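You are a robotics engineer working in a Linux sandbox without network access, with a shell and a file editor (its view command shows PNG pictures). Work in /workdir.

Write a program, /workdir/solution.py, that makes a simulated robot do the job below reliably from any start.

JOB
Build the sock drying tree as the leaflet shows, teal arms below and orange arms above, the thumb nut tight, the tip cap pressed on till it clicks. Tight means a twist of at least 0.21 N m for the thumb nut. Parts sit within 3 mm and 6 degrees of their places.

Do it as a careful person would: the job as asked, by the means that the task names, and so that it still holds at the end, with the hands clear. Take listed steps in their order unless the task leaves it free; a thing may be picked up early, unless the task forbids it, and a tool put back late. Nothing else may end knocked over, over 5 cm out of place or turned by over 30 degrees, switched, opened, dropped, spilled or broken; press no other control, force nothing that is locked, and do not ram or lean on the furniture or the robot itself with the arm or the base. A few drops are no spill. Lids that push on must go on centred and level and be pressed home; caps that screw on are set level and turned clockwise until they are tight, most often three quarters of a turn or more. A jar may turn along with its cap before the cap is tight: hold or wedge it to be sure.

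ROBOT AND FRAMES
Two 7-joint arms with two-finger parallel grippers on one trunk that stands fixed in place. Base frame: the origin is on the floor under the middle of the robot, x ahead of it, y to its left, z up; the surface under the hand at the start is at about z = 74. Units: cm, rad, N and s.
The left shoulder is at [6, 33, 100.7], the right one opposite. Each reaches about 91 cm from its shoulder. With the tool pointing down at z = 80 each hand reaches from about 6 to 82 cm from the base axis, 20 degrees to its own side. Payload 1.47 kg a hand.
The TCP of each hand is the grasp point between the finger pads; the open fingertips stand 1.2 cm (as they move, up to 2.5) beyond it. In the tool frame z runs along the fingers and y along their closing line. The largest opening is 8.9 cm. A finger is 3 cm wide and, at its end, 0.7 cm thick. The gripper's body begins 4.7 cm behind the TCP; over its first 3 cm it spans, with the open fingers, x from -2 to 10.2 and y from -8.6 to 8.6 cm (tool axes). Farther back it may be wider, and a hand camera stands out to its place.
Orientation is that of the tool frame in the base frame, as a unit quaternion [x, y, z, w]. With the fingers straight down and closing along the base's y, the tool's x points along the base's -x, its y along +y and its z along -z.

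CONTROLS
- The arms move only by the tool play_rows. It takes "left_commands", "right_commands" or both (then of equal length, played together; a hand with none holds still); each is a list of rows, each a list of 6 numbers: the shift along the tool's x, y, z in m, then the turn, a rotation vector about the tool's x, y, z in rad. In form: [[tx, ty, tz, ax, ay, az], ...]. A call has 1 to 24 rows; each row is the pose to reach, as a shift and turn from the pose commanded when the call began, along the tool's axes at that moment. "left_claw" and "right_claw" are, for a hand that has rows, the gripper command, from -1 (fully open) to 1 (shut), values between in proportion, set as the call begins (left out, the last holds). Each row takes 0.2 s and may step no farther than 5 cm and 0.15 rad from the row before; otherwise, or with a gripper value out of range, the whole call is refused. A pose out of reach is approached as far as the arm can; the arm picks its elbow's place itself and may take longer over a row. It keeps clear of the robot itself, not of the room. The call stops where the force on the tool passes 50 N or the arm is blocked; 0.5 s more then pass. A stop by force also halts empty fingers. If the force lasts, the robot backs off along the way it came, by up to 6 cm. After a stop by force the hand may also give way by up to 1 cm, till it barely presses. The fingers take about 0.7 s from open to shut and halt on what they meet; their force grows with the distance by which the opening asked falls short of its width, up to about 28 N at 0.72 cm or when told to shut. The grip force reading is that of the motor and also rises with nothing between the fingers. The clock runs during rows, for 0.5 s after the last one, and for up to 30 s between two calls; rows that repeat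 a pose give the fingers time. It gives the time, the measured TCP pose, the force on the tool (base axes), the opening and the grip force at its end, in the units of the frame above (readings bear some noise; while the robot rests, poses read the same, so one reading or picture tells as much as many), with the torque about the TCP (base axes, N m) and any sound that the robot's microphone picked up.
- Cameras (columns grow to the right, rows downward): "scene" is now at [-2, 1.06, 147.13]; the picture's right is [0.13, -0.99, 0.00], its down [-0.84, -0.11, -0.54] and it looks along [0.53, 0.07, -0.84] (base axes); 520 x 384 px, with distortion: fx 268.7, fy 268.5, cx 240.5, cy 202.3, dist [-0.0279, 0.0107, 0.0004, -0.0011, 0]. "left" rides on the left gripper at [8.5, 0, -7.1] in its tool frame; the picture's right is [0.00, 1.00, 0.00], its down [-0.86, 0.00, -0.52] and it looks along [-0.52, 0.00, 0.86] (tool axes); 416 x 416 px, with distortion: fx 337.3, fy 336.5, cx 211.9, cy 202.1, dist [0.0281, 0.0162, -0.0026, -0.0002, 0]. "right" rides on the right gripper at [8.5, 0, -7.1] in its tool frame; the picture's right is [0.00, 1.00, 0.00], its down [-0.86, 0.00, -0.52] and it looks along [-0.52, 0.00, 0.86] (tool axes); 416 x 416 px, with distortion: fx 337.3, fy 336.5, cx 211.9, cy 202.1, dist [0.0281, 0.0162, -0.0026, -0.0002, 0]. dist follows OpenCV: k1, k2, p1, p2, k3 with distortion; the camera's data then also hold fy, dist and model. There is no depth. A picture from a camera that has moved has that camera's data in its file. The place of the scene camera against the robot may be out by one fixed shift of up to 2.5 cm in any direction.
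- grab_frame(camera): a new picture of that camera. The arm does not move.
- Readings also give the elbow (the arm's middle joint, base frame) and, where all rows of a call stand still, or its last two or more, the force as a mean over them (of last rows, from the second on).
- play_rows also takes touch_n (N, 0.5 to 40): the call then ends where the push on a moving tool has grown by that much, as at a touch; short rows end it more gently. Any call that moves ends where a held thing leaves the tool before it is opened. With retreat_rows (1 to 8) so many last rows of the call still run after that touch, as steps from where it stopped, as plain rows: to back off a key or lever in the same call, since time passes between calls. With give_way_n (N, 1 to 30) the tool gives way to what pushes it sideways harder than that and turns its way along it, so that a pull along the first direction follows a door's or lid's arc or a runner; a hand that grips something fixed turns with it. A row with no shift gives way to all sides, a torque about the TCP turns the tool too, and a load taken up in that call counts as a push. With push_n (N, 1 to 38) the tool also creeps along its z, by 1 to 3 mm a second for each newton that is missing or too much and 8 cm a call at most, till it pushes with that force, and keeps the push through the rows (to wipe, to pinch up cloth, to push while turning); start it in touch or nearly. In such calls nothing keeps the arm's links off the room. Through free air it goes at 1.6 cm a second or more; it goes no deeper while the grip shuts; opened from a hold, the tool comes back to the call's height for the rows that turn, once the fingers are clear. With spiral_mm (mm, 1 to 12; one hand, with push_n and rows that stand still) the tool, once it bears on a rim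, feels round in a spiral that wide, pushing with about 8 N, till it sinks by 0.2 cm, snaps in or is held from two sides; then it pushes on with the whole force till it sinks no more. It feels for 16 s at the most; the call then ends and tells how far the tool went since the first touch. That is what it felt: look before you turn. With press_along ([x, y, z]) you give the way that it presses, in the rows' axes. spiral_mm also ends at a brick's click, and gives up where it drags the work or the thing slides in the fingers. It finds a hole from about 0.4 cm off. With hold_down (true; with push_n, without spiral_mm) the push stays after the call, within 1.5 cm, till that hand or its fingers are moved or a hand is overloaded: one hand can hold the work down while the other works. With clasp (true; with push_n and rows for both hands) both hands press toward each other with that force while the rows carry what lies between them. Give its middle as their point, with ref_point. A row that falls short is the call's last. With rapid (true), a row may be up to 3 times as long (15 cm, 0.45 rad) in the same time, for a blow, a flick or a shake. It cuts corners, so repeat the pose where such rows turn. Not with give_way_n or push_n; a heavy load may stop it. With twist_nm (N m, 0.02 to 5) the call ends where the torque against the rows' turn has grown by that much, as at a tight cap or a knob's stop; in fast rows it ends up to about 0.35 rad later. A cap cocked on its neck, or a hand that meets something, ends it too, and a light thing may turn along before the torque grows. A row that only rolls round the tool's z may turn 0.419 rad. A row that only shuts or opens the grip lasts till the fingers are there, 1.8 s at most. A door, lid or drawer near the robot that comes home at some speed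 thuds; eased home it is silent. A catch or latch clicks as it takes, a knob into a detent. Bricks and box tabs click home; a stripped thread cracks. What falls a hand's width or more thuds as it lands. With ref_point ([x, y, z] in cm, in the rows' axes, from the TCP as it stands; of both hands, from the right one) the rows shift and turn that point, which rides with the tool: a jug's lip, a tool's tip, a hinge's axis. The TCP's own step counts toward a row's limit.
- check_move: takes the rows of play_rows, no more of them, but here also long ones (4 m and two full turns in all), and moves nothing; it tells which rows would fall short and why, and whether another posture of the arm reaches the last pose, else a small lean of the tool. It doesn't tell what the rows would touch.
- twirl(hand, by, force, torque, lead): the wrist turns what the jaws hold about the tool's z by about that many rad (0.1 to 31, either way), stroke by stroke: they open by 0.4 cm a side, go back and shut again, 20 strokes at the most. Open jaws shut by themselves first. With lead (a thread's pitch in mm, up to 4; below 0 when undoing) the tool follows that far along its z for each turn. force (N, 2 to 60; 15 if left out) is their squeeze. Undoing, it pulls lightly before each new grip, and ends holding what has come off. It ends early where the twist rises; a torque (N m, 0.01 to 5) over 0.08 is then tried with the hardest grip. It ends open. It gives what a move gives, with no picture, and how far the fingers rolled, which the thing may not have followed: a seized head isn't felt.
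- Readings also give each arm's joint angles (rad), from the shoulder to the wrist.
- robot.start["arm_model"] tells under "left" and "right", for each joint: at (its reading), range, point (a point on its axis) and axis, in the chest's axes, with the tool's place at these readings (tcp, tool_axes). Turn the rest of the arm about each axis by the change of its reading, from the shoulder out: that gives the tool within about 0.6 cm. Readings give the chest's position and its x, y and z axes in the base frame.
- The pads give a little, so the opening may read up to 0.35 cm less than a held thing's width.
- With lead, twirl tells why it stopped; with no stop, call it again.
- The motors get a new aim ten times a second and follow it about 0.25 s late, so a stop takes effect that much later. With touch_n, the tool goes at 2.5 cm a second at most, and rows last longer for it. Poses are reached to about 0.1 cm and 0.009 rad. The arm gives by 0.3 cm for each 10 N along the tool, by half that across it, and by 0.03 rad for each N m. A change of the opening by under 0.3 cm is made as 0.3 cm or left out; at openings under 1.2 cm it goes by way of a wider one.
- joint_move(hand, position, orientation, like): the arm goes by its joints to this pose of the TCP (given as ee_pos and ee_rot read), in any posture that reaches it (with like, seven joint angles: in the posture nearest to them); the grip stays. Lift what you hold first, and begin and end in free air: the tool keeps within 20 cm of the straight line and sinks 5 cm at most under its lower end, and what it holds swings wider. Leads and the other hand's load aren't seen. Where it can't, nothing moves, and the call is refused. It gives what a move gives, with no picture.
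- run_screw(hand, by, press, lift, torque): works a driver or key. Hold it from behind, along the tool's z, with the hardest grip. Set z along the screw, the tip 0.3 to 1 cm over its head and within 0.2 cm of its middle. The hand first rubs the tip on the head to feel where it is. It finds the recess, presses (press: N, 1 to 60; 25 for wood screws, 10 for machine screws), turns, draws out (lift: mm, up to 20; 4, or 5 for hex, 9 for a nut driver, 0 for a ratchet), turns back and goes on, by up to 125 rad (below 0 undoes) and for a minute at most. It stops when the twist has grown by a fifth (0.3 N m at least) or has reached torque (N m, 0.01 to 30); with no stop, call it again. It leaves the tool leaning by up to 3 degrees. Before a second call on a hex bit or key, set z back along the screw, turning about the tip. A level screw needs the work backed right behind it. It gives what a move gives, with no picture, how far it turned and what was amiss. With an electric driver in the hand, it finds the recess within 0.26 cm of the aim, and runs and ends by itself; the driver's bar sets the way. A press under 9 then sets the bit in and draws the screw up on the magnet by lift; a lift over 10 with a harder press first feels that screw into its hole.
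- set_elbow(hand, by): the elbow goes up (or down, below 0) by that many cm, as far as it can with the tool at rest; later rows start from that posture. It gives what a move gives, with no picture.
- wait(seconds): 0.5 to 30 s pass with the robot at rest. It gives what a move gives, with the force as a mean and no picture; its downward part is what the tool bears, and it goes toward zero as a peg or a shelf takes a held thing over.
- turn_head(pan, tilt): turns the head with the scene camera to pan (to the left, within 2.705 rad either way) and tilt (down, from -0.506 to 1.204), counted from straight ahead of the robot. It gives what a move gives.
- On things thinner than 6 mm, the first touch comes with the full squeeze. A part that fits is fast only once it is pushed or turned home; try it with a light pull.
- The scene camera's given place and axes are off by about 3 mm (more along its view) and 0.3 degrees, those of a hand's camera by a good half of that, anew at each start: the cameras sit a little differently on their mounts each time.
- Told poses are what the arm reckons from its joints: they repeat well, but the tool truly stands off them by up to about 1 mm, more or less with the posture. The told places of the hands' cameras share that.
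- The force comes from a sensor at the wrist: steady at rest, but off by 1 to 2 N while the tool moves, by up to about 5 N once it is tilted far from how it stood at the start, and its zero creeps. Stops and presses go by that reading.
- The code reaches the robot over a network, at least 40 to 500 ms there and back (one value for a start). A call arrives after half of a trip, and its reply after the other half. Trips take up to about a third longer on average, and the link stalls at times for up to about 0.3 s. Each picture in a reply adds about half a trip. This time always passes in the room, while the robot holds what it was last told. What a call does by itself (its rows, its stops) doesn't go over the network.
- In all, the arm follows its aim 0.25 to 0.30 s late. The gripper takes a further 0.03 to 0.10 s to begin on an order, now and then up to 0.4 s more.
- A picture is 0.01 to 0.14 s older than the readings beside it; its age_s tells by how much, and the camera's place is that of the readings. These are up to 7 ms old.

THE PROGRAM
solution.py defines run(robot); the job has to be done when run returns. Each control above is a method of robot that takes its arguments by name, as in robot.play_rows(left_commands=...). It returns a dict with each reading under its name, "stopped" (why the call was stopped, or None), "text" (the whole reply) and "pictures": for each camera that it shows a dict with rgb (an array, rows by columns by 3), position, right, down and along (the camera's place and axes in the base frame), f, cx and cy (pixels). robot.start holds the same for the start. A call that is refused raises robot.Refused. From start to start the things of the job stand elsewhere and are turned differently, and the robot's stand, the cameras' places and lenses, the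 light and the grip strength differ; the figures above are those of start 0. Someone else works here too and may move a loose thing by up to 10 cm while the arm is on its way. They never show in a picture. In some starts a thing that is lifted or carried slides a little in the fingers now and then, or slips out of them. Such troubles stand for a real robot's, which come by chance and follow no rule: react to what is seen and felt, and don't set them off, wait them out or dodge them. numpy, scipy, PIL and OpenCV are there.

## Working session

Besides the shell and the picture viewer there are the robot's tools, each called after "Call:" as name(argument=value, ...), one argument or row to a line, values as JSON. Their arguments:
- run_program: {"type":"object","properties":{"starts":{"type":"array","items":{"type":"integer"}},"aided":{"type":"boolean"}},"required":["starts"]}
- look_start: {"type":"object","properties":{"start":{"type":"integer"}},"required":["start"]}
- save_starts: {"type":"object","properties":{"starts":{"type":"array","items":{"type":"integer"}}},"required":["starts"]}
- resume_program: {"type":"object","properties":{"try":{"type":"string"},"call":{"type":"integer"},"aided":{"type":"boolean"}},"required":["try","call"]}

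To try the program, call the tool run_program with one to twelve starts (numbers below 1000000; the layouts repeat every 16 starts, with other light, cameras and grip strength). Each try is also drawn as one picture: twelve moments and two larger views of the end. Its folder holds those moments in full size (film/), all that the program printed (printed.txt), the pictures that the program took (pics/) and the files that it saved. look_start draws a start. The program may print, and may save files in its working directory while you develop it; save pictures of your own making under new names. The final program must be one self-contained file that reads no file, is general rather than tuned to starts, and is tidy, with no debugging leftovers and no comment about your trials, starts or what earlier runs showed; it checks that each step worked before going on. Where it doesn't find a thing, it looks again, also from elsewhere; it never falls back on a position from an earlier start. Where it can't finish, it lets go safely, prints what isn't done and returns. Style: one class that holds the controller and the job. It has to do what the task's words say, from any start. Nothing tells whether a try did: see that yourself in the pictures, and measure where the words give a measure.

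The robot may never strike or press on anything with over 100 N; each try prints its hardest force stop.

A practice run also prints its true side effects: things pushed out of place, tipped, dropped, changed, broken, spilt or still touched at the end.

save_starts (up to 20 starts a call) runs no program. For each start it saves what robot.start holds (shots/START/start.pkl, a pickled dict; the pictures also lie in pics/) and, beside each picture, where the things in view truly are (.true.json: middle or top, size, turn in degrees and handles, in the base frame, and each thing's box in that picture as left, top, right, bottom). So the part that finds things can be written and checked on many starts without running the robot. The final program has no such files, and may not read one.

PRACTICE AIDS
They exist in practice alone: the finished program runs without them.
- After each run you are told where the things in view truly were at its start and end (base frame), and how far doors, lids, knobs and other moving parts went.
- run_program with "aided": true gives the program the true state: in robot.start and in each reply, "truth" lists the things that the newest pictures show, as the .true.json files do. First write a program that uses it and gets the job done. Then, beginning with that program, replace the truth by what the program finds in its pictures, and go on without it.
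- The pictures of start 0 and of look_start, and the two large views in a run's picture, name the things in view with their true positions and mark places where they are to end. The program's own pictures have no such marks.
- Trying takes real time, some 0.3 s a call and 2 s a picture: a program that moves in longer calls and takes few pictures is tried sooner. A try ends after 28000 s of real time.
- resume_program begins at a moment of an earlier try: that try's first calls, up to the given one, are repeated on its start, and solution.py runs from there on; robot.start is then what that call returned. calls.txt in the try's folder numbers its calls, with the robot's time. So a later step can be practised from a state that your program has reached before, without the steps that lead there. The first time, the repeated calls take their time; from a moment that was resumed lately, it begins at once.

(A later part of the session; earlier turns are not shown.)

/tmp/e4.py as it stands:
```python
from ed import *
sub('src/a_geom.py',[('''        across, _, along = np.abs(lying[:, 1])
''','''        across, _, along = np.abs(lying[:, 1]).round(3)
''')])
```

```bash
cd /workdir; cat src/e_job.py
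```

```text
    # ---------------------------------------------------------------- grasping

    def fitted(self):
        return [part for part in self.parts if part.fitted]

    def middle(self, part):
        return apply(part.pose, part.shape.solids[0].frame[:3, 3])

    def seats(self, part):
        """The poses in which the part may end in the tree."""
        level = self.stand @ pose(Z * LEVELS[len(self.fitted())])
        if part.shape.kind == "arm":
            sockets = [level @ socket @ pose(-Z * 0.8) for socket in SHAPES[part.shape.colour + " hub"].sockets]
            return [t for t in sockets if all(np.linalg.norm(t[:3, 3] - other.pose[:3, 3]) > 1 for other in self.fitted())]
        step = 90 if part.shape.kind == "hub" else 15
        return [level @ pose(Z * part.shape.height / 2, turn(Z, a)) for a in range(0, 360, step)]

    def rests(self, part, near):
        """Poses, at a few places, in which the part can stand or lie free on the board, away from the tree; they hover a little."""
        obstacles, board, found = stack(self.ground[2:] + self.things(part)), self.ground[1], []
        for roll in {"arm": (0, 90, -90, 180), "spacer": (0, 90), "cap": (0, 90, 180)}.get(part.shape.kind, (0,)):
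            lay, options = spin(X, roll) @ inverse(part.shape.solids[0].frame), []
            balls, hover = moved(part.shape.balls, lay), 0.7 if roll == 90 and part.shape.kind == "cap" else 0.25
            lay = pose(Z * (hover - (balls[:, 2] - balls[:, 3]).min())) @ lay
            for x, y, heading in itertools.product(range(-12, 11, 2), range(-35, 36, 2), range(0, 360, 45)):
                spot = self.board @ pose([x, y, 0], turn(Z, heading))
                balls, place = moved(part.shape.balls, spot @ lay), spot[:3, 3]
                on_board = (np.abs(balls[:, :2] - board.frame[:2, 3]) < board.half[:2] - 1).all()
                if on_board and np.linalg.norm(balls[:, :2] - self.stand[:2, 3], axis=1).min() > 16 and (room := clearance(balls, obstacles)) > 0.8:
                    cramped = max(0, 32 - (place[0] - self.chest[0, 3]))
                    options.append(Record(cost=0.03 * np.linalg.norm(place - near) + 0.1 * cramped - min(3.5, room), place=place, pose=spot @ lay))
            options.sort(key=lambda option: option.cost)
            options = [option for option in options if option.cost < options[0].cost + 1.5]
            for _ in range(4):
                found += [option.pose for option in options if np.linalg.norm(option.place - options[0].place) < 7][:8]
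                options = [option for option in options if np.linalg.norm(option.place - options[0].place) >= 7]
        return found

    def on_pole(self, seat):
        return np.linalg.norm(seat[:2, 3] - self.stand[:2, 3]) < 1

    def entry(self, part, seat):
        """The part's pose just over its way in."""
        if self.on_pole(seat):
            return pose([*seat[:2, 3], self.stand[2, 3] + POLE_TOP + part.shape.height / 2 + 0.8], seat[:3, :3])
        return pose(Z * 2.0) @ seat

    def descent(self, part, seat):
        """How far the part slides down from its entry. A nut stops where its thread begins."""
        return (self.entry(part, seat) - seat)[2, 3] - THREAD_LENGTH * (part.shape.kind == "nut" and self.on_pole(seat))

    def lowest(self, tool, balls, world, travel):
        """How far the tool can go straight down, up to travel, before the hand comes too close to something."""
        for depth in np.arange(0.3, travel + 0.3, 0.3):
            if clearance(moved(balls, pose(-Z * min(depth, travel)) @ tool), world) < 0.3:
                return depth - 0.3
        return travel

    def arm_depth(self, hand, travel):
        """How far the hand can go straight down from here, up to travel, before the wrist or the arm comes too close to something."""
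        world, joints = stack(self.ground + self.things()), self.joints(hand)
        least = min(2, 0.5 * clearance(self.arm_balls(hand, joints), world) - 0.1)
        for depth in np.arange(1, travel + 1):
            joints = self.solve(hand, pose(-Z * min(depth, travel)) @ self.aim[hand], joints)
            if joints is None:
                break
            if clearance(self.arm_balls(hand, joints), world) < min(least, 0.2 * depth):
                return depth - 1
        return travel

    def way_in(self, hand, part, grasp, seats, world):
        """The cost of the seat that is easiest to fill with this grasp and that seat, or None."""
        balls, options = hand_balls(grasp.width + 1.0), []
        ways = [np.linalg.norm((seat - (self.aim[hand] if part.pose is None else part.pose))[:2, 3]) for seat in seats]
        for k in np.argsort(ways):
            seat, detour = seats[k], 0.03 * (ways[k] - min(ways))
            if any(cost < detour for cost, _ in options):
                break
            tool, needed = self.entry(part, seat) @ grasp.tool, min(self.descent(part, seat), LEAD_IN)
            room = clearance(moved(balls, tool), world)
            if room > 0.6:
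                room = min(clearance(moved(balls, pose(-Z * depth) @ tool), world) for depth in np.linspace(0, needed, 8))
            if room < 0.3 or self.lowest(tool, balls, world, needed) < needed:
                continue
            posture = self.easy_posture(hand, tool)
            if posture is not None and self.solve(hand, pose(Z * 2) @ tool, posture) is not None:
                shifts = [0 * Z, -Z * needed, -Z * needed - 5 * tool[:3, 2]]
                if min(clearance(moved(self.arm_balls(hand, posture), pose(shift)), world) for shift in shifts) > 1:
                    camera_below = max(0, -tool[2, 0] - 0.5)
                    options.append((detour + strain(posture) + 2 * max(0, 1.1 - room) + 3 * camera_below, seat))
        return min(options, key=lambda option: option[0], default=None)

    def plan(self, part, seats, rough=False):
        """The best hand, grasp and seat for the part as it lies, or None. Rough grasps only serve to move it aside."""
        hands = sorted(SIDE, key=lambda hand: -SIDE[hand] * part.pose[1, 3])
        flips = [np.eye(4)] if part.shape.kind in ("arm", "cap") else [np.eye(4), spin(X, 180)]
        world, obstacles = stack(self.ground + self.room + self.things(part)), stack(self.ground[2:] + self.things(part))
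        body = stack(placed(part.shape.solids[:1], part.pose))
        options = []
        for flip, grasp in itertools.product(flips, grasps(part.shape)):
            tool = part.pose @ flip @ grasp.tool
            if tool[2, 2] < -0.2 and (rough or not grasp.rough):
                cost = grasp.cost + 3 * (1 + tool[2, 2])
                options += [(cost + 1.5 * k + staleness(part, hand, tool), hand, flip, grasp, tool) for k, hand in enumerate(hands)]
        best = None
        for cost, hand, flip, grasp, tool in sorted(options, key=lambda option: option[0]):
            if best is not None and cost > best.cost:
                break
            if clearance(moved(hand_balls(grasp.width), tool), world) < 0.1 or clearance(moved(hand_balls(grasp.width + 0.6), tool), body) < 0.1:
                continue
            for spare in (1.8, 1.0):
                balls = hand_balls(grasp.width + spare)
                if min(clearance(moved(balls, tool @ pose(-Z * back)), world) for back in (0, 1, 2, 3.5, 5)) > 0.1:
                    break
            else:
                continue
            room = min(clearance(moved(balls, tool @ pose(-Z * back)), obstacles) for back in (0, 1, 2, 3.5, 5))
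            cost += 2 * max(0, 1 - room) + 8 * max(0, 0.35 - room) + 1.8 - spare
            posture = self.easy_posture(hand, tool)
            if best is not None and cost > best.cost or posture is None or self.easy_posture(hand, tool @ pose(-Z * 5)) is None:
                continue
            if clearance(self.arm_balls(hand, posture), world) < 1:
                continue
            way = self.way_in(hand, part, grasp, seats, world)
            if way is not None and (best is None or cost + way[0] + strain(posture) < best.cost + 0.3):
                best = Record(cost=cost + way[0] + strain(posture) - 0.3, hand=hand, flip=flip, grasp=grasp,
                              gap=grasp.width + spare, seat=way[1])
        return best

    def add_close_views(self, views, shape, t, swing):
        """Adds two clear pictures from new sides of the shape at pose t, by the nearer hand if it can. The first looks across an arm."""
        body, tall = placed(shape.solids, t)[0], [solid for solid in self.things(*self.loose()) if solid.frame[2, 3] > t[2, 3] + 3]
        middle, corners = body.frame[:3, 3], apply(body.frame, CUBE * body.half)

        def flaw(eye):
            alike = any(unit(eye - middle) @ unit(view.frame[:3, 3] - middle) > 0.93 for view in views)
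            return alike + round(3 * hidden(corners, eye, tall).mean())

        for angle, slant in ((0, 35), (110, 22)):
            for hand in sorted(SIDE, key=lambda hand: -SIDE[hand] * middle[1]):
                heading = handy(hand, heading_of(t) + 90) if shape.kind == "arm" else SIDE[hand] * 110
                self.park(OTHER[hand])
                self.set_gap(hand, WIDEST)
                view = self.view_of(hand, middle, 22, heading + swing + SIDE[hand] * angle, slant, shape.kind == "arm" and not angle, flaw)
                if view is not None:
                    views.append(view)
                    break

    def inspect(self, part, again=True):
        """Looks at the part from close by and from several sides; gives the views if it is still about there."""
        expected, middle, views = part.pose, self.middle(part), []
        for swing in (self.random.uniform(-30, 30) if part.misses else 0, self.random.uniform(140, 170)):
            self.add_close_views(views, part.shape, expected, swing)
            found = views and self.locate(part, views, middle[:2], 12, max(TABLE_TOP, middle[2] - 5.5))
            if found and found.sure:
                break
            self.note("unsure", name=part.name, views=len(views), score=found and found.score)
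        if not found:
            part.pose = None
            return None
        if again and np.linalg.norm(self.middle(part) - middle) > 3:
            self.note("moved", name=part.name, by=self.middle(part) - middle)
            return self.inspect(part, False)
        self.review(views)
        if self.missing():
            self.look_again()
        return views if part.pose is not None else None

    def back_off(self, hand):
        """Draws the open hand straight back until it is well clear."""
        world, balls = self.world(hand), self.load_balls(hand)
        ways = [self.aim[hand] @ pose(-Z * back) for back in range(4, 16, 2)]
        now, *postures = self.drift(hand, ways)
        free = (t for t, q in zip(ways, postures) if clearance(moved(balls, t), world) > 1.5 and self.arm_clear(hand, [now, q], world))
        self.line(hand, next(free, ways[0]), 2.0)

    def close_on(self, hand, tool, plan):
        """Goes in to the tool pose and shuts the fingers; tells whether they hold something of the right width."""
        if not self.arm_clear(hand, self.drift(hand, straight(self.aim[hand], tool, 2.0)), stack(self.ground + self.room + self.things())):
            self.note("arm in the way", joints=self.joints(hand))
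            return False
        if self.line(hand, tool, 0.5, touch_n=5):
            self.set_gap(hand, 0)
            if abs(self.gap(hand) - plan.grasp.width) < 0.3:
                return True
            self.note("wrong width", gap=self.gap(hand))
            self.set_gap(hand, plan.gap)
        self.note("close failed", error=step_between(tool, self.tool(hand)), force=self.force(hand), stop=self.reply["stopped"])
        self.line(hand, tool @ pose(-Z * 5))
        return False

    def grab(self, part, plan, views):
        """Takes a last look at the part and shuts the hand on it; tells whether it is in the fingers."""
        hand, grasp, other = plan.hand, plan.grasp, OTHER[plan.hand]
        self.set_gap(hand, plan.gap)
        if not self.travel(hand, part.pose @ grasp.tool @ pose(-Z * 5)):
            return False
        screens, view = self.screens(part) + placed(hand_solids(self.gap(other)), self.aim[other]), self.look(hand)
        check = fit([view], part.shape, part.pose, [0.15, 0.15, 0.15, 2, 2, 2], (10, 7, 5, 3, 2), screens)
        filled, seen, _ = coverage([view], [evidence(view, part.shape.colour, screens)], part.shape, check.pose)
        if check.count > 20 and check.match < 0.4 or seen > 1 and filled < min(0.5, 1.1 - check.match):
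            self.note("not there", match=check.match, count=check.count, filled=filled, seen=seen)
            return False
        part.pose = settled(part.shape, fit([view, *views], part.shape, check.pose, [0.2, 0.2, 0.2, 2, 2, 2], (4, 3, 2, 1.5), screens).pose)
        tool = part.pose @ grasp.tool
        if grasp.rough and (hover := clearance(moved(hand_balls(grasp.width), tool), stack(self.ground[:2]))) < 0.5:
            tool = pose(-Z * hover) @ tool
        return self.close_on(hand, tool, plan)

    def take(self, part, plan):
        self.held[plan.hand], part.grip, part.grasp, part.pose = part, inverse(plan.grasp.tool), plan.grasp, None

    def headroom(self, hand, part):
        """How far to lift the part that the hand has shut on: off the pole, or as long as nothing is in the way."""
        if self.on_pole(part.pose):
            return self.entry(part, part.pose)[2, 3] - part.pose[2, 3]
        world, fingers, body = self.world(hand, part), moved(hand_balls(self.gap(hand)), self.aim[hand]), moved(part.shape.balls, part.pose)
        lift, room = 0.5, -math.inf
        while lift < 4.5:
            higher = pose(Z * (lift + 0.5))
            before, room = room, clearance(moved(body, higher), world)
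            if clearance(moved(fingers, higher), world) < 0.3 or room < min(1.0, before - 0.1):
                break
            lift += 0.5
        return lift

    def pick(self, part, plan, views):
        """Takes the part and lifts it; tells whether the hand now holds it."""
        hand = plan.hand
        part.pose = part.pose @ plan.flip
        part.misses.append((hand, part.pose @ plan.grasp.tool))
        self.note("pick", name=part.name, hand=hand, at=self.middle(part), grasp=plan.grasp.tool[:3, 3], tilt=round(math.degrees(math.acos(-plan.grasp.tool[2, 2]))), cost=plan.cost)
        self.park(OTHER[hand])
        if not self.grab(part, plan, [view for view in views if view.hand == hand]):
            return False
        lift = self.headroom(hand, part)
        self.take(part, plan)
        self.shift(hand, Z * lift, 1.0)
        return self.holds(hand)

    def holds(self, hand):
        """Tells whether the hand still holds its part; one that has slipped out is expected below the hand."""
        part = self.held[hand]
        if part is not None and self.gap(hand) < 0.4:
            self.note("dropped", name=part.name, at=self.tool(hand)[:3, 3])
            self.held[hand], part.pose = None, self.tool(hand) @ part.grip
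            part.pose[2, 3] = BOARD_TOP + 2
            self.back_off(hand)
        return self.held[hand] is not None

    def let_go(self, hand, seat):
        part = self.held[hand]
        self.set_gap(hand, self.gap(hand) + 1.2)
        self.held[hand], part.pose = None, seat
        self.back_off(hand)

    def check_grip(self, hand, from_side=False):
        """Measures how the part sits in the fingers, between which it may have slid or turned; gives the hand's own view."""
        part, view = self.held[hand], self.look(hand)
        view.load, pinch, guess = [], inverse(part.grasp.tool) @ part.grasp.pinch, view.tool @ part.grip
        views, spread, about = [view], [0.1, 0.05, 0.15, 0.3, 2, 2 if part.shape.kind == "hub" else 0.2], view.tool @ pinch
        if part.grasp.rough:
            spread = [0.04, 0.04, 0.04, 3, 3, 3]
        if from_side:
            other = OTHER[hand]
            self.set_gap(other, WIDEST)
            side = self.view_of(other, about[:3, 3], 28, handy(other, heading_of(guess) + 90), 50, strict=True)
            self.park(other)
            if side is not None:
                side.load = placed(hand_solids(self.gap(hand)), view.tool)
                views.append(side)
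        result = fit(views, part.shape, guess, spread, (8, 6, 4, 3, 2, 1.5), about=about)
        if result.match < 0.65:
            slides = itertools.product((0, -0.35, 0.35, -0.7, 0.7), (0, -0.3, 0.3, 0.6, 0.9, 1.2), (0, -4, 4, -9, 9, -15, 15))
            guesses = [view.tool @ pose([x, 0, z]) @ pinch @ spin(Y, a) @ inverse(pinch) @ part.grip for x, z, a in slides]
            slid = best_fit(views, part.shape, guesses, spread, about=about)
            result = slid if slid.match > result.match + 0.15 else result
        part.grip, part.grip_known = inverse(view.tool) @ result.pose, result.match > 0.52
        view.load = placed(part.shape.solids, result.pose)
        self.note("grip", views=len(views), match=result.match, count=result.count, change=step_between(inverse(part.grasp.tool), part.grip))
        return view

    def held_way(self, hand, seats):
        """The one of these seats that is easiest to fill with the part as it is held, or None."""
        part = self.held[hand]
        way = self.way_in(hand, part, Record(tool=inverse(part.grip), width=self.gap(hand)), seats, self.world(hand))
        return None if way is None else way[1]

    def put_down(self, hand):
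        """Sets the held part down gently on a free spot or, failing that, on whatever is below it."""
        part = self.held[hand]
        rests = self.rests(part, self.aim[hand][:3, 3])
        for attempt in range(4):
            rest = self.held_way(hand, rests) if self.holds(hand) else None
            if rest is not None and self.travel(hand, pose(Z * 4) @ rest @ inverse(part.grip)) and self.holds(hand):
                self.check_grip(hand)
                self.line(hand, pose(Z * 4) @ rest @ inverse(part.grip))
                if self.arm_depth(hand, 4) == 4:
                    break
            rests = [other for other in rests if other is not rest]
            if attempt == 0:
                self.park(hand)
        if self.holds(hand):
            depth = self.arm_depth(hand, self.lowest(self.aim[hand], self.load_balls(hand), self.world(hand), 45))
            if self.shift(hand, -Z * (depth - 0.3), 1.0, touch_n=5):
                self.shift(hand, -Z * 1.1, 0.15, touch_n=3)
        if self.holds(hand):
            self.let_go(hand, self.tool(hand) @ part.grip)
            self.note("put down", name=part.name, at=self.middle(part))

    def effort(self, hand, tool, world):
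        """The cost of holding the tool at this pose in free air, pointing away from the hand's own side."""
        if SIDE[hand] * tool[1, 2] > -0.25 or tool[2, 2] > 0.1 or clearance(moved(hand_balls(5), tool), world) < 3:
            return math.inf
        posture = self.easy_posture(hand, tool)
        if posture is None or self.solve(hand, tool @ pose(-Z * 6), posture) is None or clearance(self.arm_balls(hand, posture), world) < 3:
            return math.inf
        return strain(posture) + tool[2, 2]

    def meeting(self, giver, part):
        """The plan by which the other hand takes over the held arm and fits it, with the arm's pose for that; or None."""
        taker, world = OTHER[giver], stack(self.ground + self.room + self.things())
        holder = stack(placed(hand_solids(self.gap(giver) + 1.2), inverse(part.grip)))
        clear = (grasp for grasp in sorted(grasps(part.shape), key=lambda grasp: grasp.cost) if not grasp.rough and
                 min(clearance(moved(hand_balls(2.8), grasp.tool @ pose(-Z * back)), holder) for back in (0, 2.5, 5)) > 0.6)
        ways = ((grasp, self.way_in(taker, part, grasp, self.seats(part), world)) for grasp in clear)
        ways = itertools.islice(((grasp, way) for grasp, way in ways if way is not None), 20)
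        for grasp, (_, seat) in sorted(ways, key=lambda pair: pair[0].cost + pair[1][0])[:5]:
            options = []
            for x, y, z, heading, roll in itertools.product((-4, 4), (-24, -17, 0, 17, 24), (14, 22, 31), range(0, 360, 30), range(0, 360, 45)):
                t = self.board @ pose([x, y, z], turn(Z, heading) @ turn(X, roll)) @ inverse(part.shape.solids[0].frame)
                cost = 0.06 * z + self.effort(giver, t @ inverse(part.grip), world)
                if cost < math.inf and clearance(moved(part.shape.balls, t), world) > 3:
                    options.append((cost + self.effort(taker, t @ grasp.tool, world), t))
            cost, t = min(options, key=lambda option: option[0], default=(math.inf, None))
            if cost < math.inf:
                return Record(hand=taker, grasp=grasp, gap=2.8, seat=seat, place=t)
        return None

    def hand_over(self, giver):
        """Passes the held arm to the other hand, which takes it by its bar; gives that hand's plan, or None."""
        part = self.held[giver]
        plan = self.meeting(giver, part)
        self.note("meeting", at=plan and plan.place[:3, 3], grasp=plan and plan.grasp.tool[:3, 3])
        if plan is None:
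            return None
        self.travel(giver, plan.place @ inverse(part.grip))
        if not self.holds(giver) or apart(self.aim[giver] @ part.grip, plan.place)[0] > 4:
            return None
        view = self.check_grip(giver)
        part.pose, view.load = view.tool @ part.grip, []
        if not self.grab(part, plan, [view]):
            part.pose = None
            self.park(plan.hand)
            return None
        self.take(part, plan)
        self.set_gap(giver, self.gap(giver) + 1.2)
        self.held[giver] = None
        self.back_off(giver)
        self.park(giver)
        return plan if self.holds(plan.hand) else None

    def set_aside(self, part, views):
        """Moves the part to a free spot on the board; tells whether there was a way to take it."""
        plan = self.plan(part, self.rests(part, self.middle(part)), rough=True)
        if plan is not None and self.pick(part, plan, views):
            self.put_down(plan.hand)
        return plan is not None

    def fetch(self, part, views):
        """Gets the part into a hand in a way that lets it be fitted, and gives the plan for that.

        If there is no such way yet, it moves the part or its neighbour to where there may be one, and gives None.
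        """
        plan = self.plan(part, self.seats(part))
        if plan is not None:
            return plan if self.pick(part, plan, views) else None
        self.note("no plan", name=part.name, at=self.middle(part), axis=part.pose[:3, 2])
        first = self.plan(part, self.rests(part, self.middle(part)), rough=True)
        if first is None:
            part.misses += [(None, None)] * 2
            self.make_room(part)
        elif self.pick(part, first, views):
            plan = self.hand_over(first.hand) if part.shape.kind == "arm" else None
            if self.holds(first.hand):
                self.put_down(first.hand)
        return plan
```

```bash
cd /workdir; cat src/f_build.py; cat src/z_run.py
```

```text
    # ----------------------------------------------------------------- fitting

    def line_up(self, hand, part):
        """Holds the part over its way in, by what the cameras show; tells whether it does."""
        for measured in (False, True):
            over = pose(Z * 2) @ self.entry(part, self.stand @ part.seat)
            if not self.travel(hand, over @ inverse(part.grip)) or not self.holds(hand):
                return False
            if self.track_stand([self.check_grip(hand, from_side=part.shape.kind == "arm")]) or measured:
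                break
            self.follow_stand(hand)
        seat = self.stand @ part.seat
        if not self.holds(hand) or self.held_way(hand, [seat]) is None or not part.grip_known and len(part.misses) < 4:
            return False
        needed = min(self.descent(part, seat), LEAD_IN)
        return self.trim(hand, self.entry(part, seat) @ inverse(part.grip)) and self.arm_depth(hand, needed) == needed

    def sink(self, hand, caught, depth, pace):
        """Lowers the hand by depth, feeling for the hole if it stops about where the part should catch; tells whether it got down."""
        start, level, enough = self.aim[hand], self.tool(hand)[2, 3], max(caught, depth - 0.5)

        def sunk():
            return level - self.tool(hand)[2, 3]

        self.line(hand, pose(-Z * min(depth, caught + 0.2)) @ start, pace, touch_n=3)
        self.note("touch", caught=caught, depth=depth, first=sunk())
        if sunk() < 0.35:
            return False
        for attempt in range(3):
            if attempt:
                self.play(hand, [self.aim[hand]] * 2, push_n=2.5, spiral_mm=4, press_along=(-self.aim[hand][2, :3]).tolist())
                self.note("spiral", got=self.tool(hand)[:3, 3] - start[:3, 3], why=self.reply["stopped"])
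            if self.holds(hand) and sunk() > caught:
                self.shift(hand, -Z * (depth - sunk()), 0.25, touch_n=6)
                self.note("sink", got=self.tool(hand)[:3, 3] - start[:3, 3], force=self.force(hand))
            if not self.holds(hand) or sunk() > min(enough, caught + 0.6):
                break
        return self.holds(hand) and sunk() > enough

    def slide_in(self, hand, part, seat):
        """Lowers a part over the pole, or an arm's peg into its socket, as far as the hand can go."""
        travel = self.descent(part, seat)
        if part.shape.kind == "arm":
            return self.sink(hand, 1.0, travel, 0.15)
        if part.shape.kind == "nut":
            return self.sink(hand, 1.6, travel, 0.15)
        if part.shape.kind == "cap":
            return self.sink(hand, 1.2, travel - 0.15, 0.15)
        depth = self.arm_depth(hand, self.lowest(self.aim[hand], hand_balls(self.gap(hand) + 0.5), self.world(hand), travel))
        return self.sink(hand, min(depth - 0.25, LEAD_IN - 0.5), depth, 0.25)

    def confirm(self, hand, part):
        """Looks for the part at its seat, or higher up on the pole; tells whether it sits where it should."""
        self.set_gap(hand, WIDEST)
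        views = [self.look(hand)]
        for heading in (90, 20, None):
            views[-1].load = placed(part.shape.solids, part.pose)
            if not self.track_stand(views[-1:]) and len(views) == 2:
                self.follow_stand(hand)
            views[-1].load, seat = [], self.stand @ part.seat
            if part.shape.kind == "arm":
                guesses = [seat @ spin(Z, a) @ spin(Y, b) for a in (0, -3, 3, -6, 6) for b in (3, 0, 7, 12, -6)]
                spread = [0.08, 0.08, 0.1, 1, 3, 3]
            else:
                guesses = [pose(Z * up) @ seat for up in np.arange(0, self.entry(part, seat)[2, 3] - seat[2, 3], 0.3)]
                spread = [0.06, 0.06, 0.3, 2, 2, 3]
            result = best_fit(views, part.shape, guesses, spread, self.screens(part))
            filled, _, _ = coverage(views, [evidence(view, part.shape.colour, []) for view in views], part.shape, result.pose)
            seen = result.match > 0.6 and result.count > 20 and filled > (0.5 if len(views) > 1 else 0.7)
            self.note("confirm", step=step_between(seat, result.pose), match=result.match, count=result.count, filled=filled)
            if seen and sits_at(result.pose, seat):
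                part.pose = result.pose
                return True
            view = heading and self.view_of(hand, self.middle(part), 22, SIDE[hand] * heading, 45)
            views += [view] if view else []
        part.pose = result.pose if seen else None
        return False

    def install(self, hand, part, seat):
        """Brings the held part to its seat and lets go; tells whether it sits there."""
        part.seat = inverse(self.stand) @ seat
        tried = []
        for _ in range(4):
            ready, seat = self.line_up(hand, part), self.stand @ part.seat
            if ready and self.slide_in(hand, part, seat):
                self.let_go(hand, seat)
                if part.shape.kind == "nut":
                    self.run_down(part, THREAD_LENGTH)
                return self.confirm(hand, part)
            if not self.holds(hand):
                return False
            if ready:
                self.shift(hand, Z * (self.entry(part, seat)[2, 3] - (self.aim[hand] @ part.grip)[2, 3]), 0.5)
                continue
            tried.append(seat)
            seat = self.held_way(hand, [t for t in self.seats(part) if all(apart(t, other)[1] > 20 for other in tried)])
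            if seat is None:
                break
            part.seat = inverse(self.stand) @ seat
        if self.holds(hand):
            self.put_down(hand)
        return False

    def hands_by_nearness(self):
        return sorted(SIDE, key=lambda hand: np.linalg.norm(self.aim[hand][:3, 3] - self.stand[:3, 3]))

    def arms(self):
        """The fitted arms, the lower ones first."""
        return [part for part in self.fitted() if part.shape.kind == "arm"]

    def seat_of(self, arm, lead):
        """The arm's seat; that of an upper arm is turned anticlockwise by lead degrees."""
        return self.stand @ spin(Z, lead * (arm.shape.colour == "orange")) @ arm.seat

    def sideways(self, lead=0.0):
        """How far the middle of each fitted arm lies to the left of its seat."""
        return np.array([apply(inverse(self.seat_of(arm, lead)), self.middle(arm))[1] for arm in self.arms()])

    def measure_arms(self, play):
        """Measures the fitted arms from above, and gives those of the top four that aren't there any more.

        Once there are upper arms, the foot is taken to have turned by as much as the lower ones have, less play degrees.
        """
        hand, arms, before, gone = self.hands_by_nearness()[0], self.arms(), self.sideways(), []
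        self.park(OTHER[hand])
        self.set_gap(hand, WIDEST)
        target = np.array([*self.stand[:2, 3], arms[-1].pose[2, 3]])
        views = [self.view_of(hand, target, 34, SIDE[hand] * heading, 18) for heading in (20, 110)]
        views = [view for view in views if view is not None]
        if not views or not self.track_stand(views):
            self.follow_stand(hand)
        for arm in arms[::-1] if views else []:
            guesses = [arm.pose @ spin(Z, a) for a in (0, -3, 3, -6, 6, -9, 9, -12)]
            result = best_fit(views, arm.shape, guesses, [0.1, 0.1, 0.1, 1, 3, 3], self.screens(arm))
            filled, seen, _ = coverage(views, [evidence(view, arm.shape.colour, []) for view in views], arm.shape, result.pose)
            self.note("arm", match=result.match, filled=filled, step=step_between(self.stand @ arm.seat, result.pose))
            if result.match > 0.5:
                arm.pose = result.pose
            elif seen > 2 and filled < 0.5 and arm.name == arms[-1].name:
                gone.append(arm)
        if len(arms) > 4:
            radius = np.linalg.norm(self.middle(arms[0])[:2] - self.stand[:2, 3])
            turned = math.degrees(np.median((self.sideways() - before)[:4]) / radius)
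            self.stand = self.stand @ spin(Z, turned - np.clip(turned, -play, play))
            self.note("foot", turned=turned, heading=heading_of(self.stand), sides=self.sideways())
        return gone

    def straighten(self, lead, play):
        """Nips the arms until they point straight out, the upper ones lead degrees anticlockwise of that; gives those that are gone."""
        gone = self.measure_arms(play)
        for _ in range(6):
            errors = self.sideways(lead)
            self.note("sides", errors=errors)
            if gone or abs(errors[-4:].mean()) < 0.09 and np.abs(errors).max() < 0.18:
                break
            arm = self.arms()[np.abs(errors).argmax()]
            self.nip(arm, self.seat_of(arm, lead), np.abs(errors).max())
            gone = self.measure_arms(HUB_PLAY)
        return gone

    def nip(self, arm, seat, error):
        """Turns a fitted arm, which lies so far to one side, into line with its seat by shutting the fingers on it."""
        arm.pose = seat @ spin(Y, math.degrees(step_between(seat, arm.pose)[4]))
        plan = self.plan(arm, [seat])
        if plan is not None:
            plan.gap += 2 * error
            self.park(OTHER[plan.hand])
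            self.set_gap(plan.hand, plan.gap)
            tool = arm.pose @ plan.grasp.tool
            if self.travel(plan.hand, tool @ pose(-Z * 5)) and self.close_on(plan.hand, tool, plan):
                self.set_gap(plan.hand, plan.gap)
                self.back_off(plan.hand)
            else:
                arm.misses.append((plan.hand, tool))
            self.set_gap(plan.hand, WIDEST)

    def reach_top(self, level, gap):
        """Takes a hand, pointing straight down with this opening, to this height on the pole's axis; gives that hand."""
        options = [pose([*self.stand[:2, 3], level], turn(Z, heading) @ DOWN) for heading in range(0, 360, 30)]
        for hand in self.hands_by_nearness():
            self.park(OTHER[hand])
            self.set_gap(hand, gap)
            postures = [self.easy_posture(hand, pose(Z * 3) @ t) for t in options]
            for _, k in sorted((strain(q), k) for k, q in enumerate(postures) if q is not None):
                if self.travel(hand, pose(Z * 3) @ options[k]) and self.trim(hand, options[k]):
                    return hand
        raise RuntimeError("the top of the pole is out of reach")

    def wrist_room(self, hand):
        """How far the wrist may roll anticlockwise and clockwise."""
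        joints = self.joints(hand)
        tool, _, axes = self.forward(hand, joints)
        angle = joints[6] * np.sign(axes[6] @ tool[:3, 2])
        return -2.6 - angle, 2.6 - angle

    def twist(self, hand):
        return self.reply[hand + "_wrist_torque"][2]

    def reach_nut(self, nut, above=0.0):
        """Sets a hand's open fingers round the nut, which is so far above its seat; gives that hand."""
        return self.reach_top((self.stand @ nut.seat)[2, 3] + above + fingertip(nut.shape.width) - 0.35, NUT_GAP)

    def run_down(self, nut, above):
        """Turns the nut, which sits on its thread so far above its seat, down until it is snug."""
        hand = self.reach_nut(nut, above)
        end, stops = self.aim[hand][2, 3] - above, 0
        for _ in range(14):
            self.roll(hand, self.wrist_room(hand)[0])
            self.set_gap(hand, 0)
            left = max(0, self.aim[hand][2, 3] - end)
            self.roll(hand, self.wrist_room(hand)[1], min(THREAD_PITCH, left), twist_nm=0.1)
            stops = stops + 1 if self.reply["stopped"] else 0
            self.note("stroke", left=left, twist=self.twist(hand), force=self.force(hand), why=self.reply["stopped"])
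            self.set_gap(hand, NUT_GAP)
            if left < 0.13 * stops:
                break
        self.back_off(hand)

    def turn_tight(self, nut):
        """Turns the snug nut slowly until it bears more than the twist asked for."""
        hand = self.reach_nut(nut)
        for attempt in range(8):
            self.roll(hand, self.wrist_room(hand)[0] + 1 + 0.25 * attempt)
            self.set_gap(hand, 0)
            self.send(hand, [[0, 0, 0, 0, 0, 0.08 * k] for k in range(1, 22)], twist_nm=TIGHT + 0.04)
            self.note("turned", why=self.reply["stopped"])
            self.set_gap(hand, NUT_GAP)
            self.twist_borne = self.try_twist(hand)
            self.set_gap(hand, NUT_GAP)
            if self.twist_borne > TIGHT + 0.035:
                break
        self.back_off(hand)

    def slacken(self, nut):
        hand = self.reach_nut(nut)
        self.roll(hand, self.wrist_room(hand)[0] + 2.6)
        self.set_gap(hand, 0)
        self.send(hand, [[0, 0, 0, 0, 0, -0.11 * k] for k in range(1, 22)])
        self.twist_borne = 0.0
        self.set_gap(hand, NUT_GAP)
        self.back_off(hand)

    def tighten(self, nut):
        """Tightens the snug nut. It takes the upper arms along, so they are set straight first and measured afterwards."""
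        self.straighten(LATE_DRAG, play=0)
        self.turn_tight(nut)
        self.measure_arms(play=0)

    def true_up(self, nut, limit):
        """Undoes the nut and tightens it anew if an arm was last measured farther out of line than the limit."""
        for _ in range(2):
            if np.abs(self.sideways()).max() > limit:
                self.note("true up", sides=self.sideways())
                self.slacken(nut)
                self.straighten(EARLY_DRAG + LATE_DRAG, play=0)
                self.run_down(nut, 0)
                self.tighten(nut)

    def try_twist(self, hand):
        """Grips and turns little by little; gives the most twist that the nut bore."""
        zero, twists = self.twist(hand), [0.0]
        self.set_gap(hand, 0)
        while len(twists) < 10 and max(twists) < TIGHT + 0.06:
            self.roll(hand, 0.06)
            twists.append(self.twist(hand) - zero)
        self.note("twists", twists=twists, zero=zero)
        return max(twists)

    def press_home(self, cap):
        """Presses the cap, which sits on the stud, with shut fingertips until it clicks; tells whether it is still there."""
        hand = self.reach_top((self.stand @ cap.seat)[2, 3] + cap.shape.height / 2 + fingertip(0) + 0.9, 0)
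        self.shift(hand, -Z * 1.5, 0.15, touch_n=3)
        for force in (12, 20, 28, 38, 38):
            if self.clicks == 0:
                self.play(hand, [self.aim[hand]] * 8, push_n=force, give_way_n=2)
                self.note("push", force=self.force(hand), at=self.tool(hand)[:3, 3], clicks=self.clicks)
        self.play(hand, [self.aim[hand]] * 8, push_n=1, give_way_n=2)
        self.shift(hand, Z * 4, 1.0)
        return self.confirm(hand, cap)

    # --------------------------------------------------------------------- job

    def choose(self, name):
        """The loose part of this name to take next: first one that is caught in the tree, then one on its side, which needs the most room there."""
        def known():
            return [part for part in self.loose() if part.name == name and part.pose is not None]

        if self.missing() or not known():
            self.look_again()
        return min(known(), default=None, key=lambda part: (self.middle(part)[2] < BOARD_TOP + 9, len(part.misses) // 2, abs(part.pose[2, 2]) > 0.7,
                                                           np.linalg.norm(self.middle(part) - self.stand[:3, 3])))

    def make_room(self, part):
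        """Moves aside a loose part that lies next to this one."""
        middle = self.middle(part)
        others = [other for other in self.loose() if other is not part and other.pose is not None]
        for other in sorted(others, key=lambda other: np.linalg.norm(self.middle(other) - middle))[:2]:
            views = other.pose is not None and np.linalg.norm(self.middle(other) - middle) < 12 and self.inspect(other)
            if views and self.set_aside(other, views):
                return

    def clear_shadow(self):
        """Moves the parts that would lie under the lower arms out to where a hand can get at them."""
        arms = stack([solid for a in (0, 90) for solid in placed([block([-14.5, -0.5, -5], [14.5, 0.5, 10])], self.stand @ spin(Z, a))])
        for part in self.loose():
            if part.name != "teal arm" and part.pose is not None and clearance(np.array([[*self.middle(part), 2.0]]), arms) < 4:
                views = self.inspect(part)
                if views:
                    self.set_aside(part, views)

    def in_place(self, part):
        """Tells whether a part that counts as loose sits at a seat after all. A nut on its thread is turned down first."""
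        if part.seat is None:
            return False
        seat = self.stand @ part.seat
        above = part.pose[2, 3] - seat[2, 3]
        if part.shape.kind == "nut" and self.on_pole(part.pose) and above < THREAD_LENGTH + 0.3:
            self.run_down(part, max(0, above))
            return self.confirm(self.hands_by_nearness()[0], part)
        return any(sits_at(part.pose, t) for t in self.seats(part) if apart(t, seat)[0] < 1)

    def add(self, name):
        """Puts a part of this name in its place in the tree."""
        for _ in range(14):
            part = self.choose(name)
            views = part and self.inspect(part)
            if views and (self.in_place(part) or (plan := self.fetch(part, views)) and self.install(plan.hand, part, plan.seat)):
                part.fitted = True
                return part
        raise RuntimeError(f"the {name} could not be fitted")

    def add_cap(self, nut):
        """Sets the cap on, makes sure that no arm was pushed aside in fetching it, and presses it home."""
        cap = self.parts[-1]
        for _ in range(3):
            if not cap.fitted:
                self.clicks = 0
                self.add(cap.name)
                self.measure_arms(HUB_PLAY)
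                self.true_up(nut, 0.28)
            cap.fitted = self.press_home(cap)
            if cap.fitted and self.clicks:
                return

    def add_arms(self, colour):
        """Fills the four sockets of a hub with the arms of its colour."""
        for _ in range(4):
            while sum(arm.shape.colour == colour for arm in self.arms()) < 4:
                self.add(colour + " arm")
            gone = self.straighten(EARLY_DRAG + LATE_DRAG, HUB_PLAY)
            if not gone:
                return
            for arm in gone:
                arm.fitted, arm.pose = False, None
        raise RuntimeError(f"the {colour} arms do not stay in their hub")

    def build(self):
        self.survey()
        self.add("long spacer")
        self.add("teal hub")
        self.clear_shadow()
        self.add_arms("teal")
        self.add("lock disc")
        self.add("short spacer")
        self.add("orange hub")
        self.add_arms("orange")
        self.add("lock disc")
        nut = self.add("thumb nut")
        self.tighten(nut)
        self.true_up(nut, 0.24)
        self.add_cap(nut)

    def finish(self):
        """Lets go of anything still held, takes the hands away and tells what isn't done."""
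        for hand in SIDE:
            if self.holds(hand):
                self.put_down(hand)
        for hand in SIDE:
            self.park(hand)
        undone = STEPS[len(self.fitted()):]
        if self.twist_borne < TIGHT:
            undone.append("tightening the thumb nut")
        if "tip cap" not in undone and not self.clicks:
            undone.append("clicking the tip cap home")
        print("Not done: " + ", ".join(undone) if undone else "The tree is built.")

    def note(self, tag, **values):
        pass


def run(robot):
    tree = SockTree(robot)
    try:
        tree.build()
    except Exception as trouble:
        print(f"Stopped: {trouble}")
    tree.finish()
```

```bash
cd /workdir; cat data.py; cat dev.py; cat e4.py; cat e26.py; cat t63.py; cat t44.py; cat t30.py
```

```text
from core import *
import pickle,glob,json
np.set_printoptions(suppress=True,precision=2,linewidth=220)
def loadview(f):
    p=pickle.load(open(f,'rb')); v=make_view(p); v.frame=p['frame']; v.hand=p['hand']; v.fingers=p["fingers"]; v.load=[]; v.tool=p['tool']; v.truth=p['truth']; v.name=f; v.rgb=p['rgb']; v.saved=p
    return v
def survey(n):
    d=sorted(glob.glob(f'runs/*_start{n}'))[0]; cal=pickle.load(open(d+'/cal.pk','rb'))
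    vs=[loadview(f) for f in sorted(glob.glob(d+'/*.pkl'))]
    for v in vs:
        if v.hand: v.frame=v.told@cal['err'][v.hand]
    return vs,cal,json.load(open(f'shots/{n%16}/pics/000_scene.true.json'))['things']
def sheet(ims,f='v/a.png',W=1600):
    rows=[];cur=[];w=0
    for i in ims:
        if w+i.shape[1]>W and cur: rows.append(cur);cur=[];w=0
        cur.append(i);w+=i.shape[1]
    rows.append(cur); out=[]
    for r in rows:
        H=max(i.shape[0] for i in r); out.append(np.hstack([np.pad(i,((0,H-i.shape[0]),(0,0),(0,0))) for i in r]))
    W=max(a.shape[1] for a in out)
    cv2.imwrite(f,np.vstack([np.pad(a,((0,0),(0,W-a.shape[1]),(0,0))) for a in out]))
def overlay(view,items,sc=3,pad=15,crop=True,gamma=.75):
    px=[expected_edges(view,s,t,()).pixels for s,t in items]; allp=np.vstack(px) if px else np.zeros((0,2))
    H,W=view.image.shape[:2]
    if crop and len(allp): lo=np.clip(allp.min(0)-pad,0,[W,H]).astype(int);hi=np.clip(allp.max(0)+pad,0,[W,H]).astype(int)
    else: lo=np.array([0,0]);hi=np.array([W,H])
    im=(255*(view.rgb[lo[1]:hi[1],lo[0]:hi[0],::-1]/255)**gamma).astype(np.uint8)
    im=cv2.resize(im,None,fx=sc,fy=sc,interpolation=cv2.INTER_CUBIC)
    for q in allp:
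        c=(q-lo+0.5)*sc-0.5; cv2.circle(im,(int(c[0]*16),int(c[1]*16)),10,(0,0,255),-1,cv2.LINE_AA,4)
    return np.ascontiguousarray(im[::-1,::-1]) if view.hand else im
import pickle,time
np.set_printoptions(suppress=True,precision=2,linewidth=220)
T0=time.time()
class Dev(SockTree):
    n=0; truth=[]; SAVE=True
    def look(s,camera,tag=''):
        g=s.robot.grab_frame; box={}
        class R:
            def grab_frame(_,camera): box['r']=g(camera=camera); return box['r']
        rb=s.robot; s.robot=R()
        try: v=SockTree.look(s,camera)
        finally: s.robot=rb
        s.truth=box['r'].get('truth') or []
        if s.SAVE:
            p=dict(box['r']['pictures'][camera]); p.update(fitted=len(s.fitted()),held=s.held.get(camera) and (s.held[camera].name,s.held[camera].grip),stand=s.stand,truth=s.truth,hand=v.hand,white=s.white.get(camera),frame=v.frame,fingers=v.fingers,tool=getattr(v,'tool',None),t=s.reply['t'])
            pickle.dump(p,open(f'{s.n:03d}_{camera}{tag}.pkl','wb'))
        v.n=s.n; s.n+=1
        return v
    def rep(s,h,tag):
        l=s.reply; print(tag,l['t'],l[h+'_ee_pos'],'F',l[h+'_contact_force'],'T',l[h+'_wrist_torque'],'gap',l[h+'_finger_gap'],l[h+'_finger_force'],(l['stopped'] or '')[:110],[x for x in l['text'].split('\n') if not x.startswith(('left_','right_','chest','head','t:','left joints','right joints','stopped'))])
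    def note(s,tag,**k):
        def f(n,v):
            if n in('step','change','error'): v=np.array(v)*[1,1,1,57.3,57.3,57.3]
            if n=='text': return v[v.find('short:'):][:260]
            if isinstance(v,str): return v[20:90] if len(v)>30 else v
            if isinstance(v,(tuple,list,np.ndarray)): return '['+' '.join(f'{float(x):.2f}'.rstrip('0').rstrip('.') for x in v)+']'
            return f'{v:.2f}' if isinstance(v,float) else str(v)
        print(f' {time.time()-T0:.0f}/{time.process_time():.0f}',tag,' '.join(f'{n}={f(n,v)}' for n,v in k.items()))
    def send(s,hand,steps,gap=None,**o):
        Q=s.drift(hand,[s.aim[hand]@step_pose(x) for x in steps])[1:]
        ok=SockTree.send(s,hand,steps,gap,**o)
        if ok and len(Q)==len(steps):
            e=np.linalg.norm(s.arm_balls(hand,Q[-1])-s.arm_balls(hand,s.joints(hand)),axis=1)
            if e[2:].max()>1.5: print('   DRIFT',hand,s.robot.k,len(steps),e[0].round(1),e[2:].max().round(1),e[7:].max().round(1),Q[-1],s.joints(hand))
        if not ok and not {'touch_n','push_n','twist_nm'}&set(o): print('   PLAY failed',hand,s.robot.k,(s.reply['stopped'] or 'short')[:150],s.tool(hand)[:3,3],'gap',s.gap(hand))
        for x in s.reply['text'].split('\n'):
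            if x.startswith('heard'): print('  ',x,s.robot.k)
        return ok
    def travel(s,hand,goal):
        t=time.process_time(); ok=SockTree.travel(s,hand,goal)
        if time.process_time()-t>3: print('   slow travel',ok,round(time.process_time()-t),goal[:3,3])
        return ok
    def add(s,name):
        p=SockTree.add(s,name); show(s,p); print(f'== {len(s.fitted())} t={s.reply["t"]} calls={s.robot.k}')
        try: save(s,str(len(s.fitted())))
        except Exception as e: print(e)
        return p
    def tr(s,name):
        for t in s.truth:
            if name in t['name']: print('   truth',t['name'],t['centre'],t['yaw'],t['tilt'])
class Counter:
    def __init__(s,r): s.r=r; s.k=0; s.start=r.start; s.Refused=r.Refused
    def __getattr__(s,name):
        f=getattr(s.r,name)
        def g(**kw):
            s.k+=1; r=f(**kw)
            for x in r.get('text','').split('\n'):
                if any(w in x for w in('leant','ramm','struck','bump','blocked')) and name!='check_move': print('  LEAN',s.k,name,x[:140],r.get('left_ee_pos'),r.get('right_ee_pos'))
            return r
        return g
def save(s,tag):
    d={k:v for k,v in s.__dict__.items() if k!='robot'}; d['reply']={k:v for k,v in s.reply.items() if k!='pictures'}
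    pickle.dump((s.robot.k,d),open(f'state_{tag}.pk','wb'))
def restore(robot,f):
    s=Dev.__new__(Dev); k,d=pickle.load(open(f,'rb')); s.__dict__.update(d); s.robot=Counter(robot); s.robot.k=k
    for p in s.parts: p.shape=SHAPES[p.name]
    return s
def dstep(a,b): return step_between(a,b)*[1,1,1,57.3,57.3,57.3]
def show(s,p):
    sh=p.shape; c=apply(p.pose,[sh.length/2-.31,0,-.94]) if sh.kind=='arm' else p.pose[:3,3]
    T=[t for t in s.truth if all(w in t['name'] for w in p.name.split())]
    t=min(T,key=lambda t:np.linalg.norm(c-t['centre'])) if T else None
    print('   ',p.name,c,'yaw %.1f tilt %.1f'%(math.degrees(math.atan2(p.pose[1,0],p.pose[0,0])),math.degrees(math.acos(min(1,abs(p.pose[2,2]))))),'| truth',t and (t['centre'],t['yaw'],t['tilt']))
def tree(s):
    for t in s.truth:
        if abs(t['centre'][0]-s.stand[0,3])<12 and abs(t['centre'][1]-s.stand[1,3])<12 and t['centre'][2]>80: print('  ',t['name'],np.array(t['centre'])-s.stand[:3,3]*[1,1,0],t['yaw'],t['tilt'])
import traceback,sys,io
def run(robot):
    log=open('log.txt','w',buffering=1); out=sys.stdout; sys.stdout=log
    s=Dev(Counter(robot)); err=''
    try: s.build()
    except Exception: err=traceback.format_exc(); print(err)
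    try:
        s.follow_stand('left' if s.aim['left'][1,3]<40 else 'right'); tree(s)
    except Exception: print(traceback.format_exc())
    sys.stdout=out; s.finish(); print(err[-300:],f'real {time.time()-T0:.0f} cpu {time.process_time():.0f} twist {s.twist_borne:.2f}')
def run(robot):
    s=Dev(Counter(robot)); s.SAVE=False; s.stand=s.find_stand(); s.ground=placed(board_solids(),s.stand); out=[]
    for hd,gaps in ((-90,(8.89,3.8,1.0)),(0,(8.89,1.0)),(-270,(8.89,2.8))):
        t=pose([36,16,92],turn(X,45)@turn(Z,hd)@DOWN); print(s.travel('right',t))
        c=apply(t,[0,0,-5.5]); print(s.travel('left',s.viewpoint('left',c,27,90,45,0)))
        for g in gaps:
            s.set_gap('right',g); r=robot.grab_frame(camera='left')
            out.append((s.tool('right'),s.gap('right'),r['pictures']['left']))
        s.park('left')
    pickle.dump(out,open('hand.pk','wb'))
from t44 import *
s=sim('043_start90',15)
def truth_arms(n):
    p=pickle.load(open(sorted(glob.glob('runs/043_start90/*.pkl'))[n],'rb')); return p
C=[('right',[27.46,10.51,83.75],[0.96,0.18,0.2,2.27,-0.43,0.6,-1.9],3.8),
('left',[28.87,9.95,90.94],[0.58,-0.47,0.23,2.66,0.09,0.9,0.95],8.89),
('left',[28.56,10.13,90.68],[0.58,-0.48,0.23,2.68,0.09,0.9,0.97],8.89),
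('left',[34.86,20.95,83.58],[-0.68,-0.11,0.8,2.55,0.58,1.06,0.5],3.8),
('left',[33.86,20.35,83.72],[0.13,-0.12,0.03,2.6,0.51,1.01,0.57],3.8),
('left',[34.76,20.66,83.78],[0.85,-0.12,-0.71,2.57,0.43,0.99,0.63],3.8)]
for h,p,q,g in C:
    t=s.forward(h,np.array(q))[0]; t[:3,3]=p
    print(h,p,'z',t[:3,2],'x',t[:3,0],'tip',round(fingertip(g),2))
    for a in s.arms():
        W=stack(placed(a.shape.solids,a.pose)); c=clearance(moved(hand_balls(g),t),W); ca=clearance(s.arm_balls(h,np.array(q)),W)
        if min(c,ca)<3:
            P=apply(inverse(t)@a.pose,[[x,0,0.81] for x in (a.shape.length-.38,a.shape.length-2.38,a.shape.length-4.38)])
            print('    ',a.name,round(heading_of(a.pose)),round(c,2),round(ca,1),P.round(1).tolist())
from t30 import *
class Sim(SockTree):
    def route(s,h,g): return next(s.routes(h,s.aim[h],s.joints(h),g),None)
    def play(s,h,poses,gap=None,**o):
        for t in poses:
            q=s.solve(h,t,s.joints(h))
            if q is None: print('short'); return False
            put(s,h,t,gap,q)
        return True
    def note(s,tag,**k): print('  ',tag,k)
class Rb:
    Refused=KeyError
    def joint_move(_,hand,position,like,orientation):
        put(s,hand,pose(position,Rotation.from_quat(orientation).as_matrix()),None,np.array(like)); print('  joint_move',np.array(like)); return s.reply
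def sim(run,k):
    global s
    s=state(run,k); s.__class__=Sim; s.robot=Rb(); s.reply['stopped']=None; return s
if __name__=='__main__':
  s=sim('032_start54',15); print(np.array(s.model['right']['range']).T)
  for h in SIDE: put(s,h,home(h),WIDEST)
  for n in range(132,137):
    v=loadview(f'runs/032_start54/{n}_right.pkl'); s.reply['right_finger_gap']=WIDEST if n>133 else 3
    print(n,v.tool[:3,3],v.tool[:3,2],s.travel('right',v.tool),s.joints('right'),s.easy_posture('right',v.tool))
  t=time.time(); print(s.travel('right',home('right')),time.time()-t,s.joints('right'))
  print(clearance(moved(s.load_balls('right'),s.aim['right']),s.world('right')))
  for n in range(137,149):
    v=loadview(glob.glob(f'runs/032_start54/{n}_*.pkl')[0]); print(n,v.hand,v.tool[:3,3],v.tool[:3,2])
from data import *
import sys,time
def state(run,k):
    _,d=pickle.load(open(f'runs/{run}/state_{k}.pk','rb')); s=SockTree.__new__(SockTree); s.__dict__.update(d)
    for p in s.parts: p.shape=SHAPES[p.name]
    return s
def put(s,h,t,gap=None,q=None):
    q=s.easy_posture(h,t) if q is None else q
    s.aim[h]=t; s.reply[h+'_joint angles']=q; s.reply[h+'_ee_pos']=t[:3,3]; s.reply[h+'_ee_rot']=Rotation.from_matrix(t[:3,:3]).as_quat()
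    if gap is not None: s.reply[h+'_finger_gap']=gap
def home(h): return pose([40, SIDE[h] * 42, 112], turn(Z, SIDE[h] * 60) @ DOWN)
if __name__=='__main__':
    s=state('029_start45',5)
    p=pickle.load(open(sorted(glob.glob('runs/029_start45/*.pkl'))[85],'rb'))
    T=[t for t in p['truth'] if 'teal clip' in t['name'] and t['centre'][2]<82][0]; print(T)
    part=[p for p in s.loose() if p.name=='teal arm'][0]; sh=part.shape
    part.pose=pose(T['centre'],turn(Z,T['yaw']))@pose([-(sh.length/2-.31),0,.94]); part.misses=[]
    print(s.middle(part),s.stand[:3,3])
    for h in SIDE: put(s,h,home(h),WIDEST)
    pl=s.plan(part,s.rests(part,s.middle(part)),rough=True); h=pl.hand
    tool=part.pose@pl.grasp.tool; print(h,tool)
    s.reply[h+'_finger_gap']=pl.gap
    W=s.world(h)
    print([round(clearance(moved(s.load_balls(h),tool@pose(-Z*b)),W),2) for b in range(0,24,2)])
    print('route in',next(s.routes(h,s.aim[h],s.joints(h),tool@pose(-Z*5)),None) is not None)
    goal=tool@pose(-Z*5); print('easy',s.easy_posture(h,goal),'from home',s.solve(h,goal,s.joints(h)),'home',s.joints(h))
    print(np.array(s.model[h]['range']))
    for z in (100,110): print(s.solve(h,pose(Z*(z-86))@goal,s.joints(h)),s.easy_posture(h,pose(Z*(z-86))@goal))
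    for roll in (50,-50):
        stage=pose(Z*max(0,112-goal[2,3]))@goal@spin(Z,roll); q=s.easy_posture(h,stage); t=time.time()
        print(roll,q,q is not None and any(s.routes(h,stage,q,goal)),any(s.routes(h,s.aim[h],s.joints(h),stage)),time.time()-t)
    put(s,h,tool,1.0); L=s.headroom(h,part); print("lift",L); put(s,h,pose(Z*L)@tool,1.0); s.take(part,pl)
    print('held clearance',[round(clearance(moved(s.load_balls(h),pose(Z*b)@tool),s.world(h)),2) for b in range(0,24,2)])
    rest=s.held_way(h,s.rests(part,s.aim[h][:3,3])); print(rest)
    t=time.time(); print('out',any(s.routes(h,s.aim[h],s.joints(h),pose(Z*4)@rest@inverse(part.grip))),time.time()-t)
```

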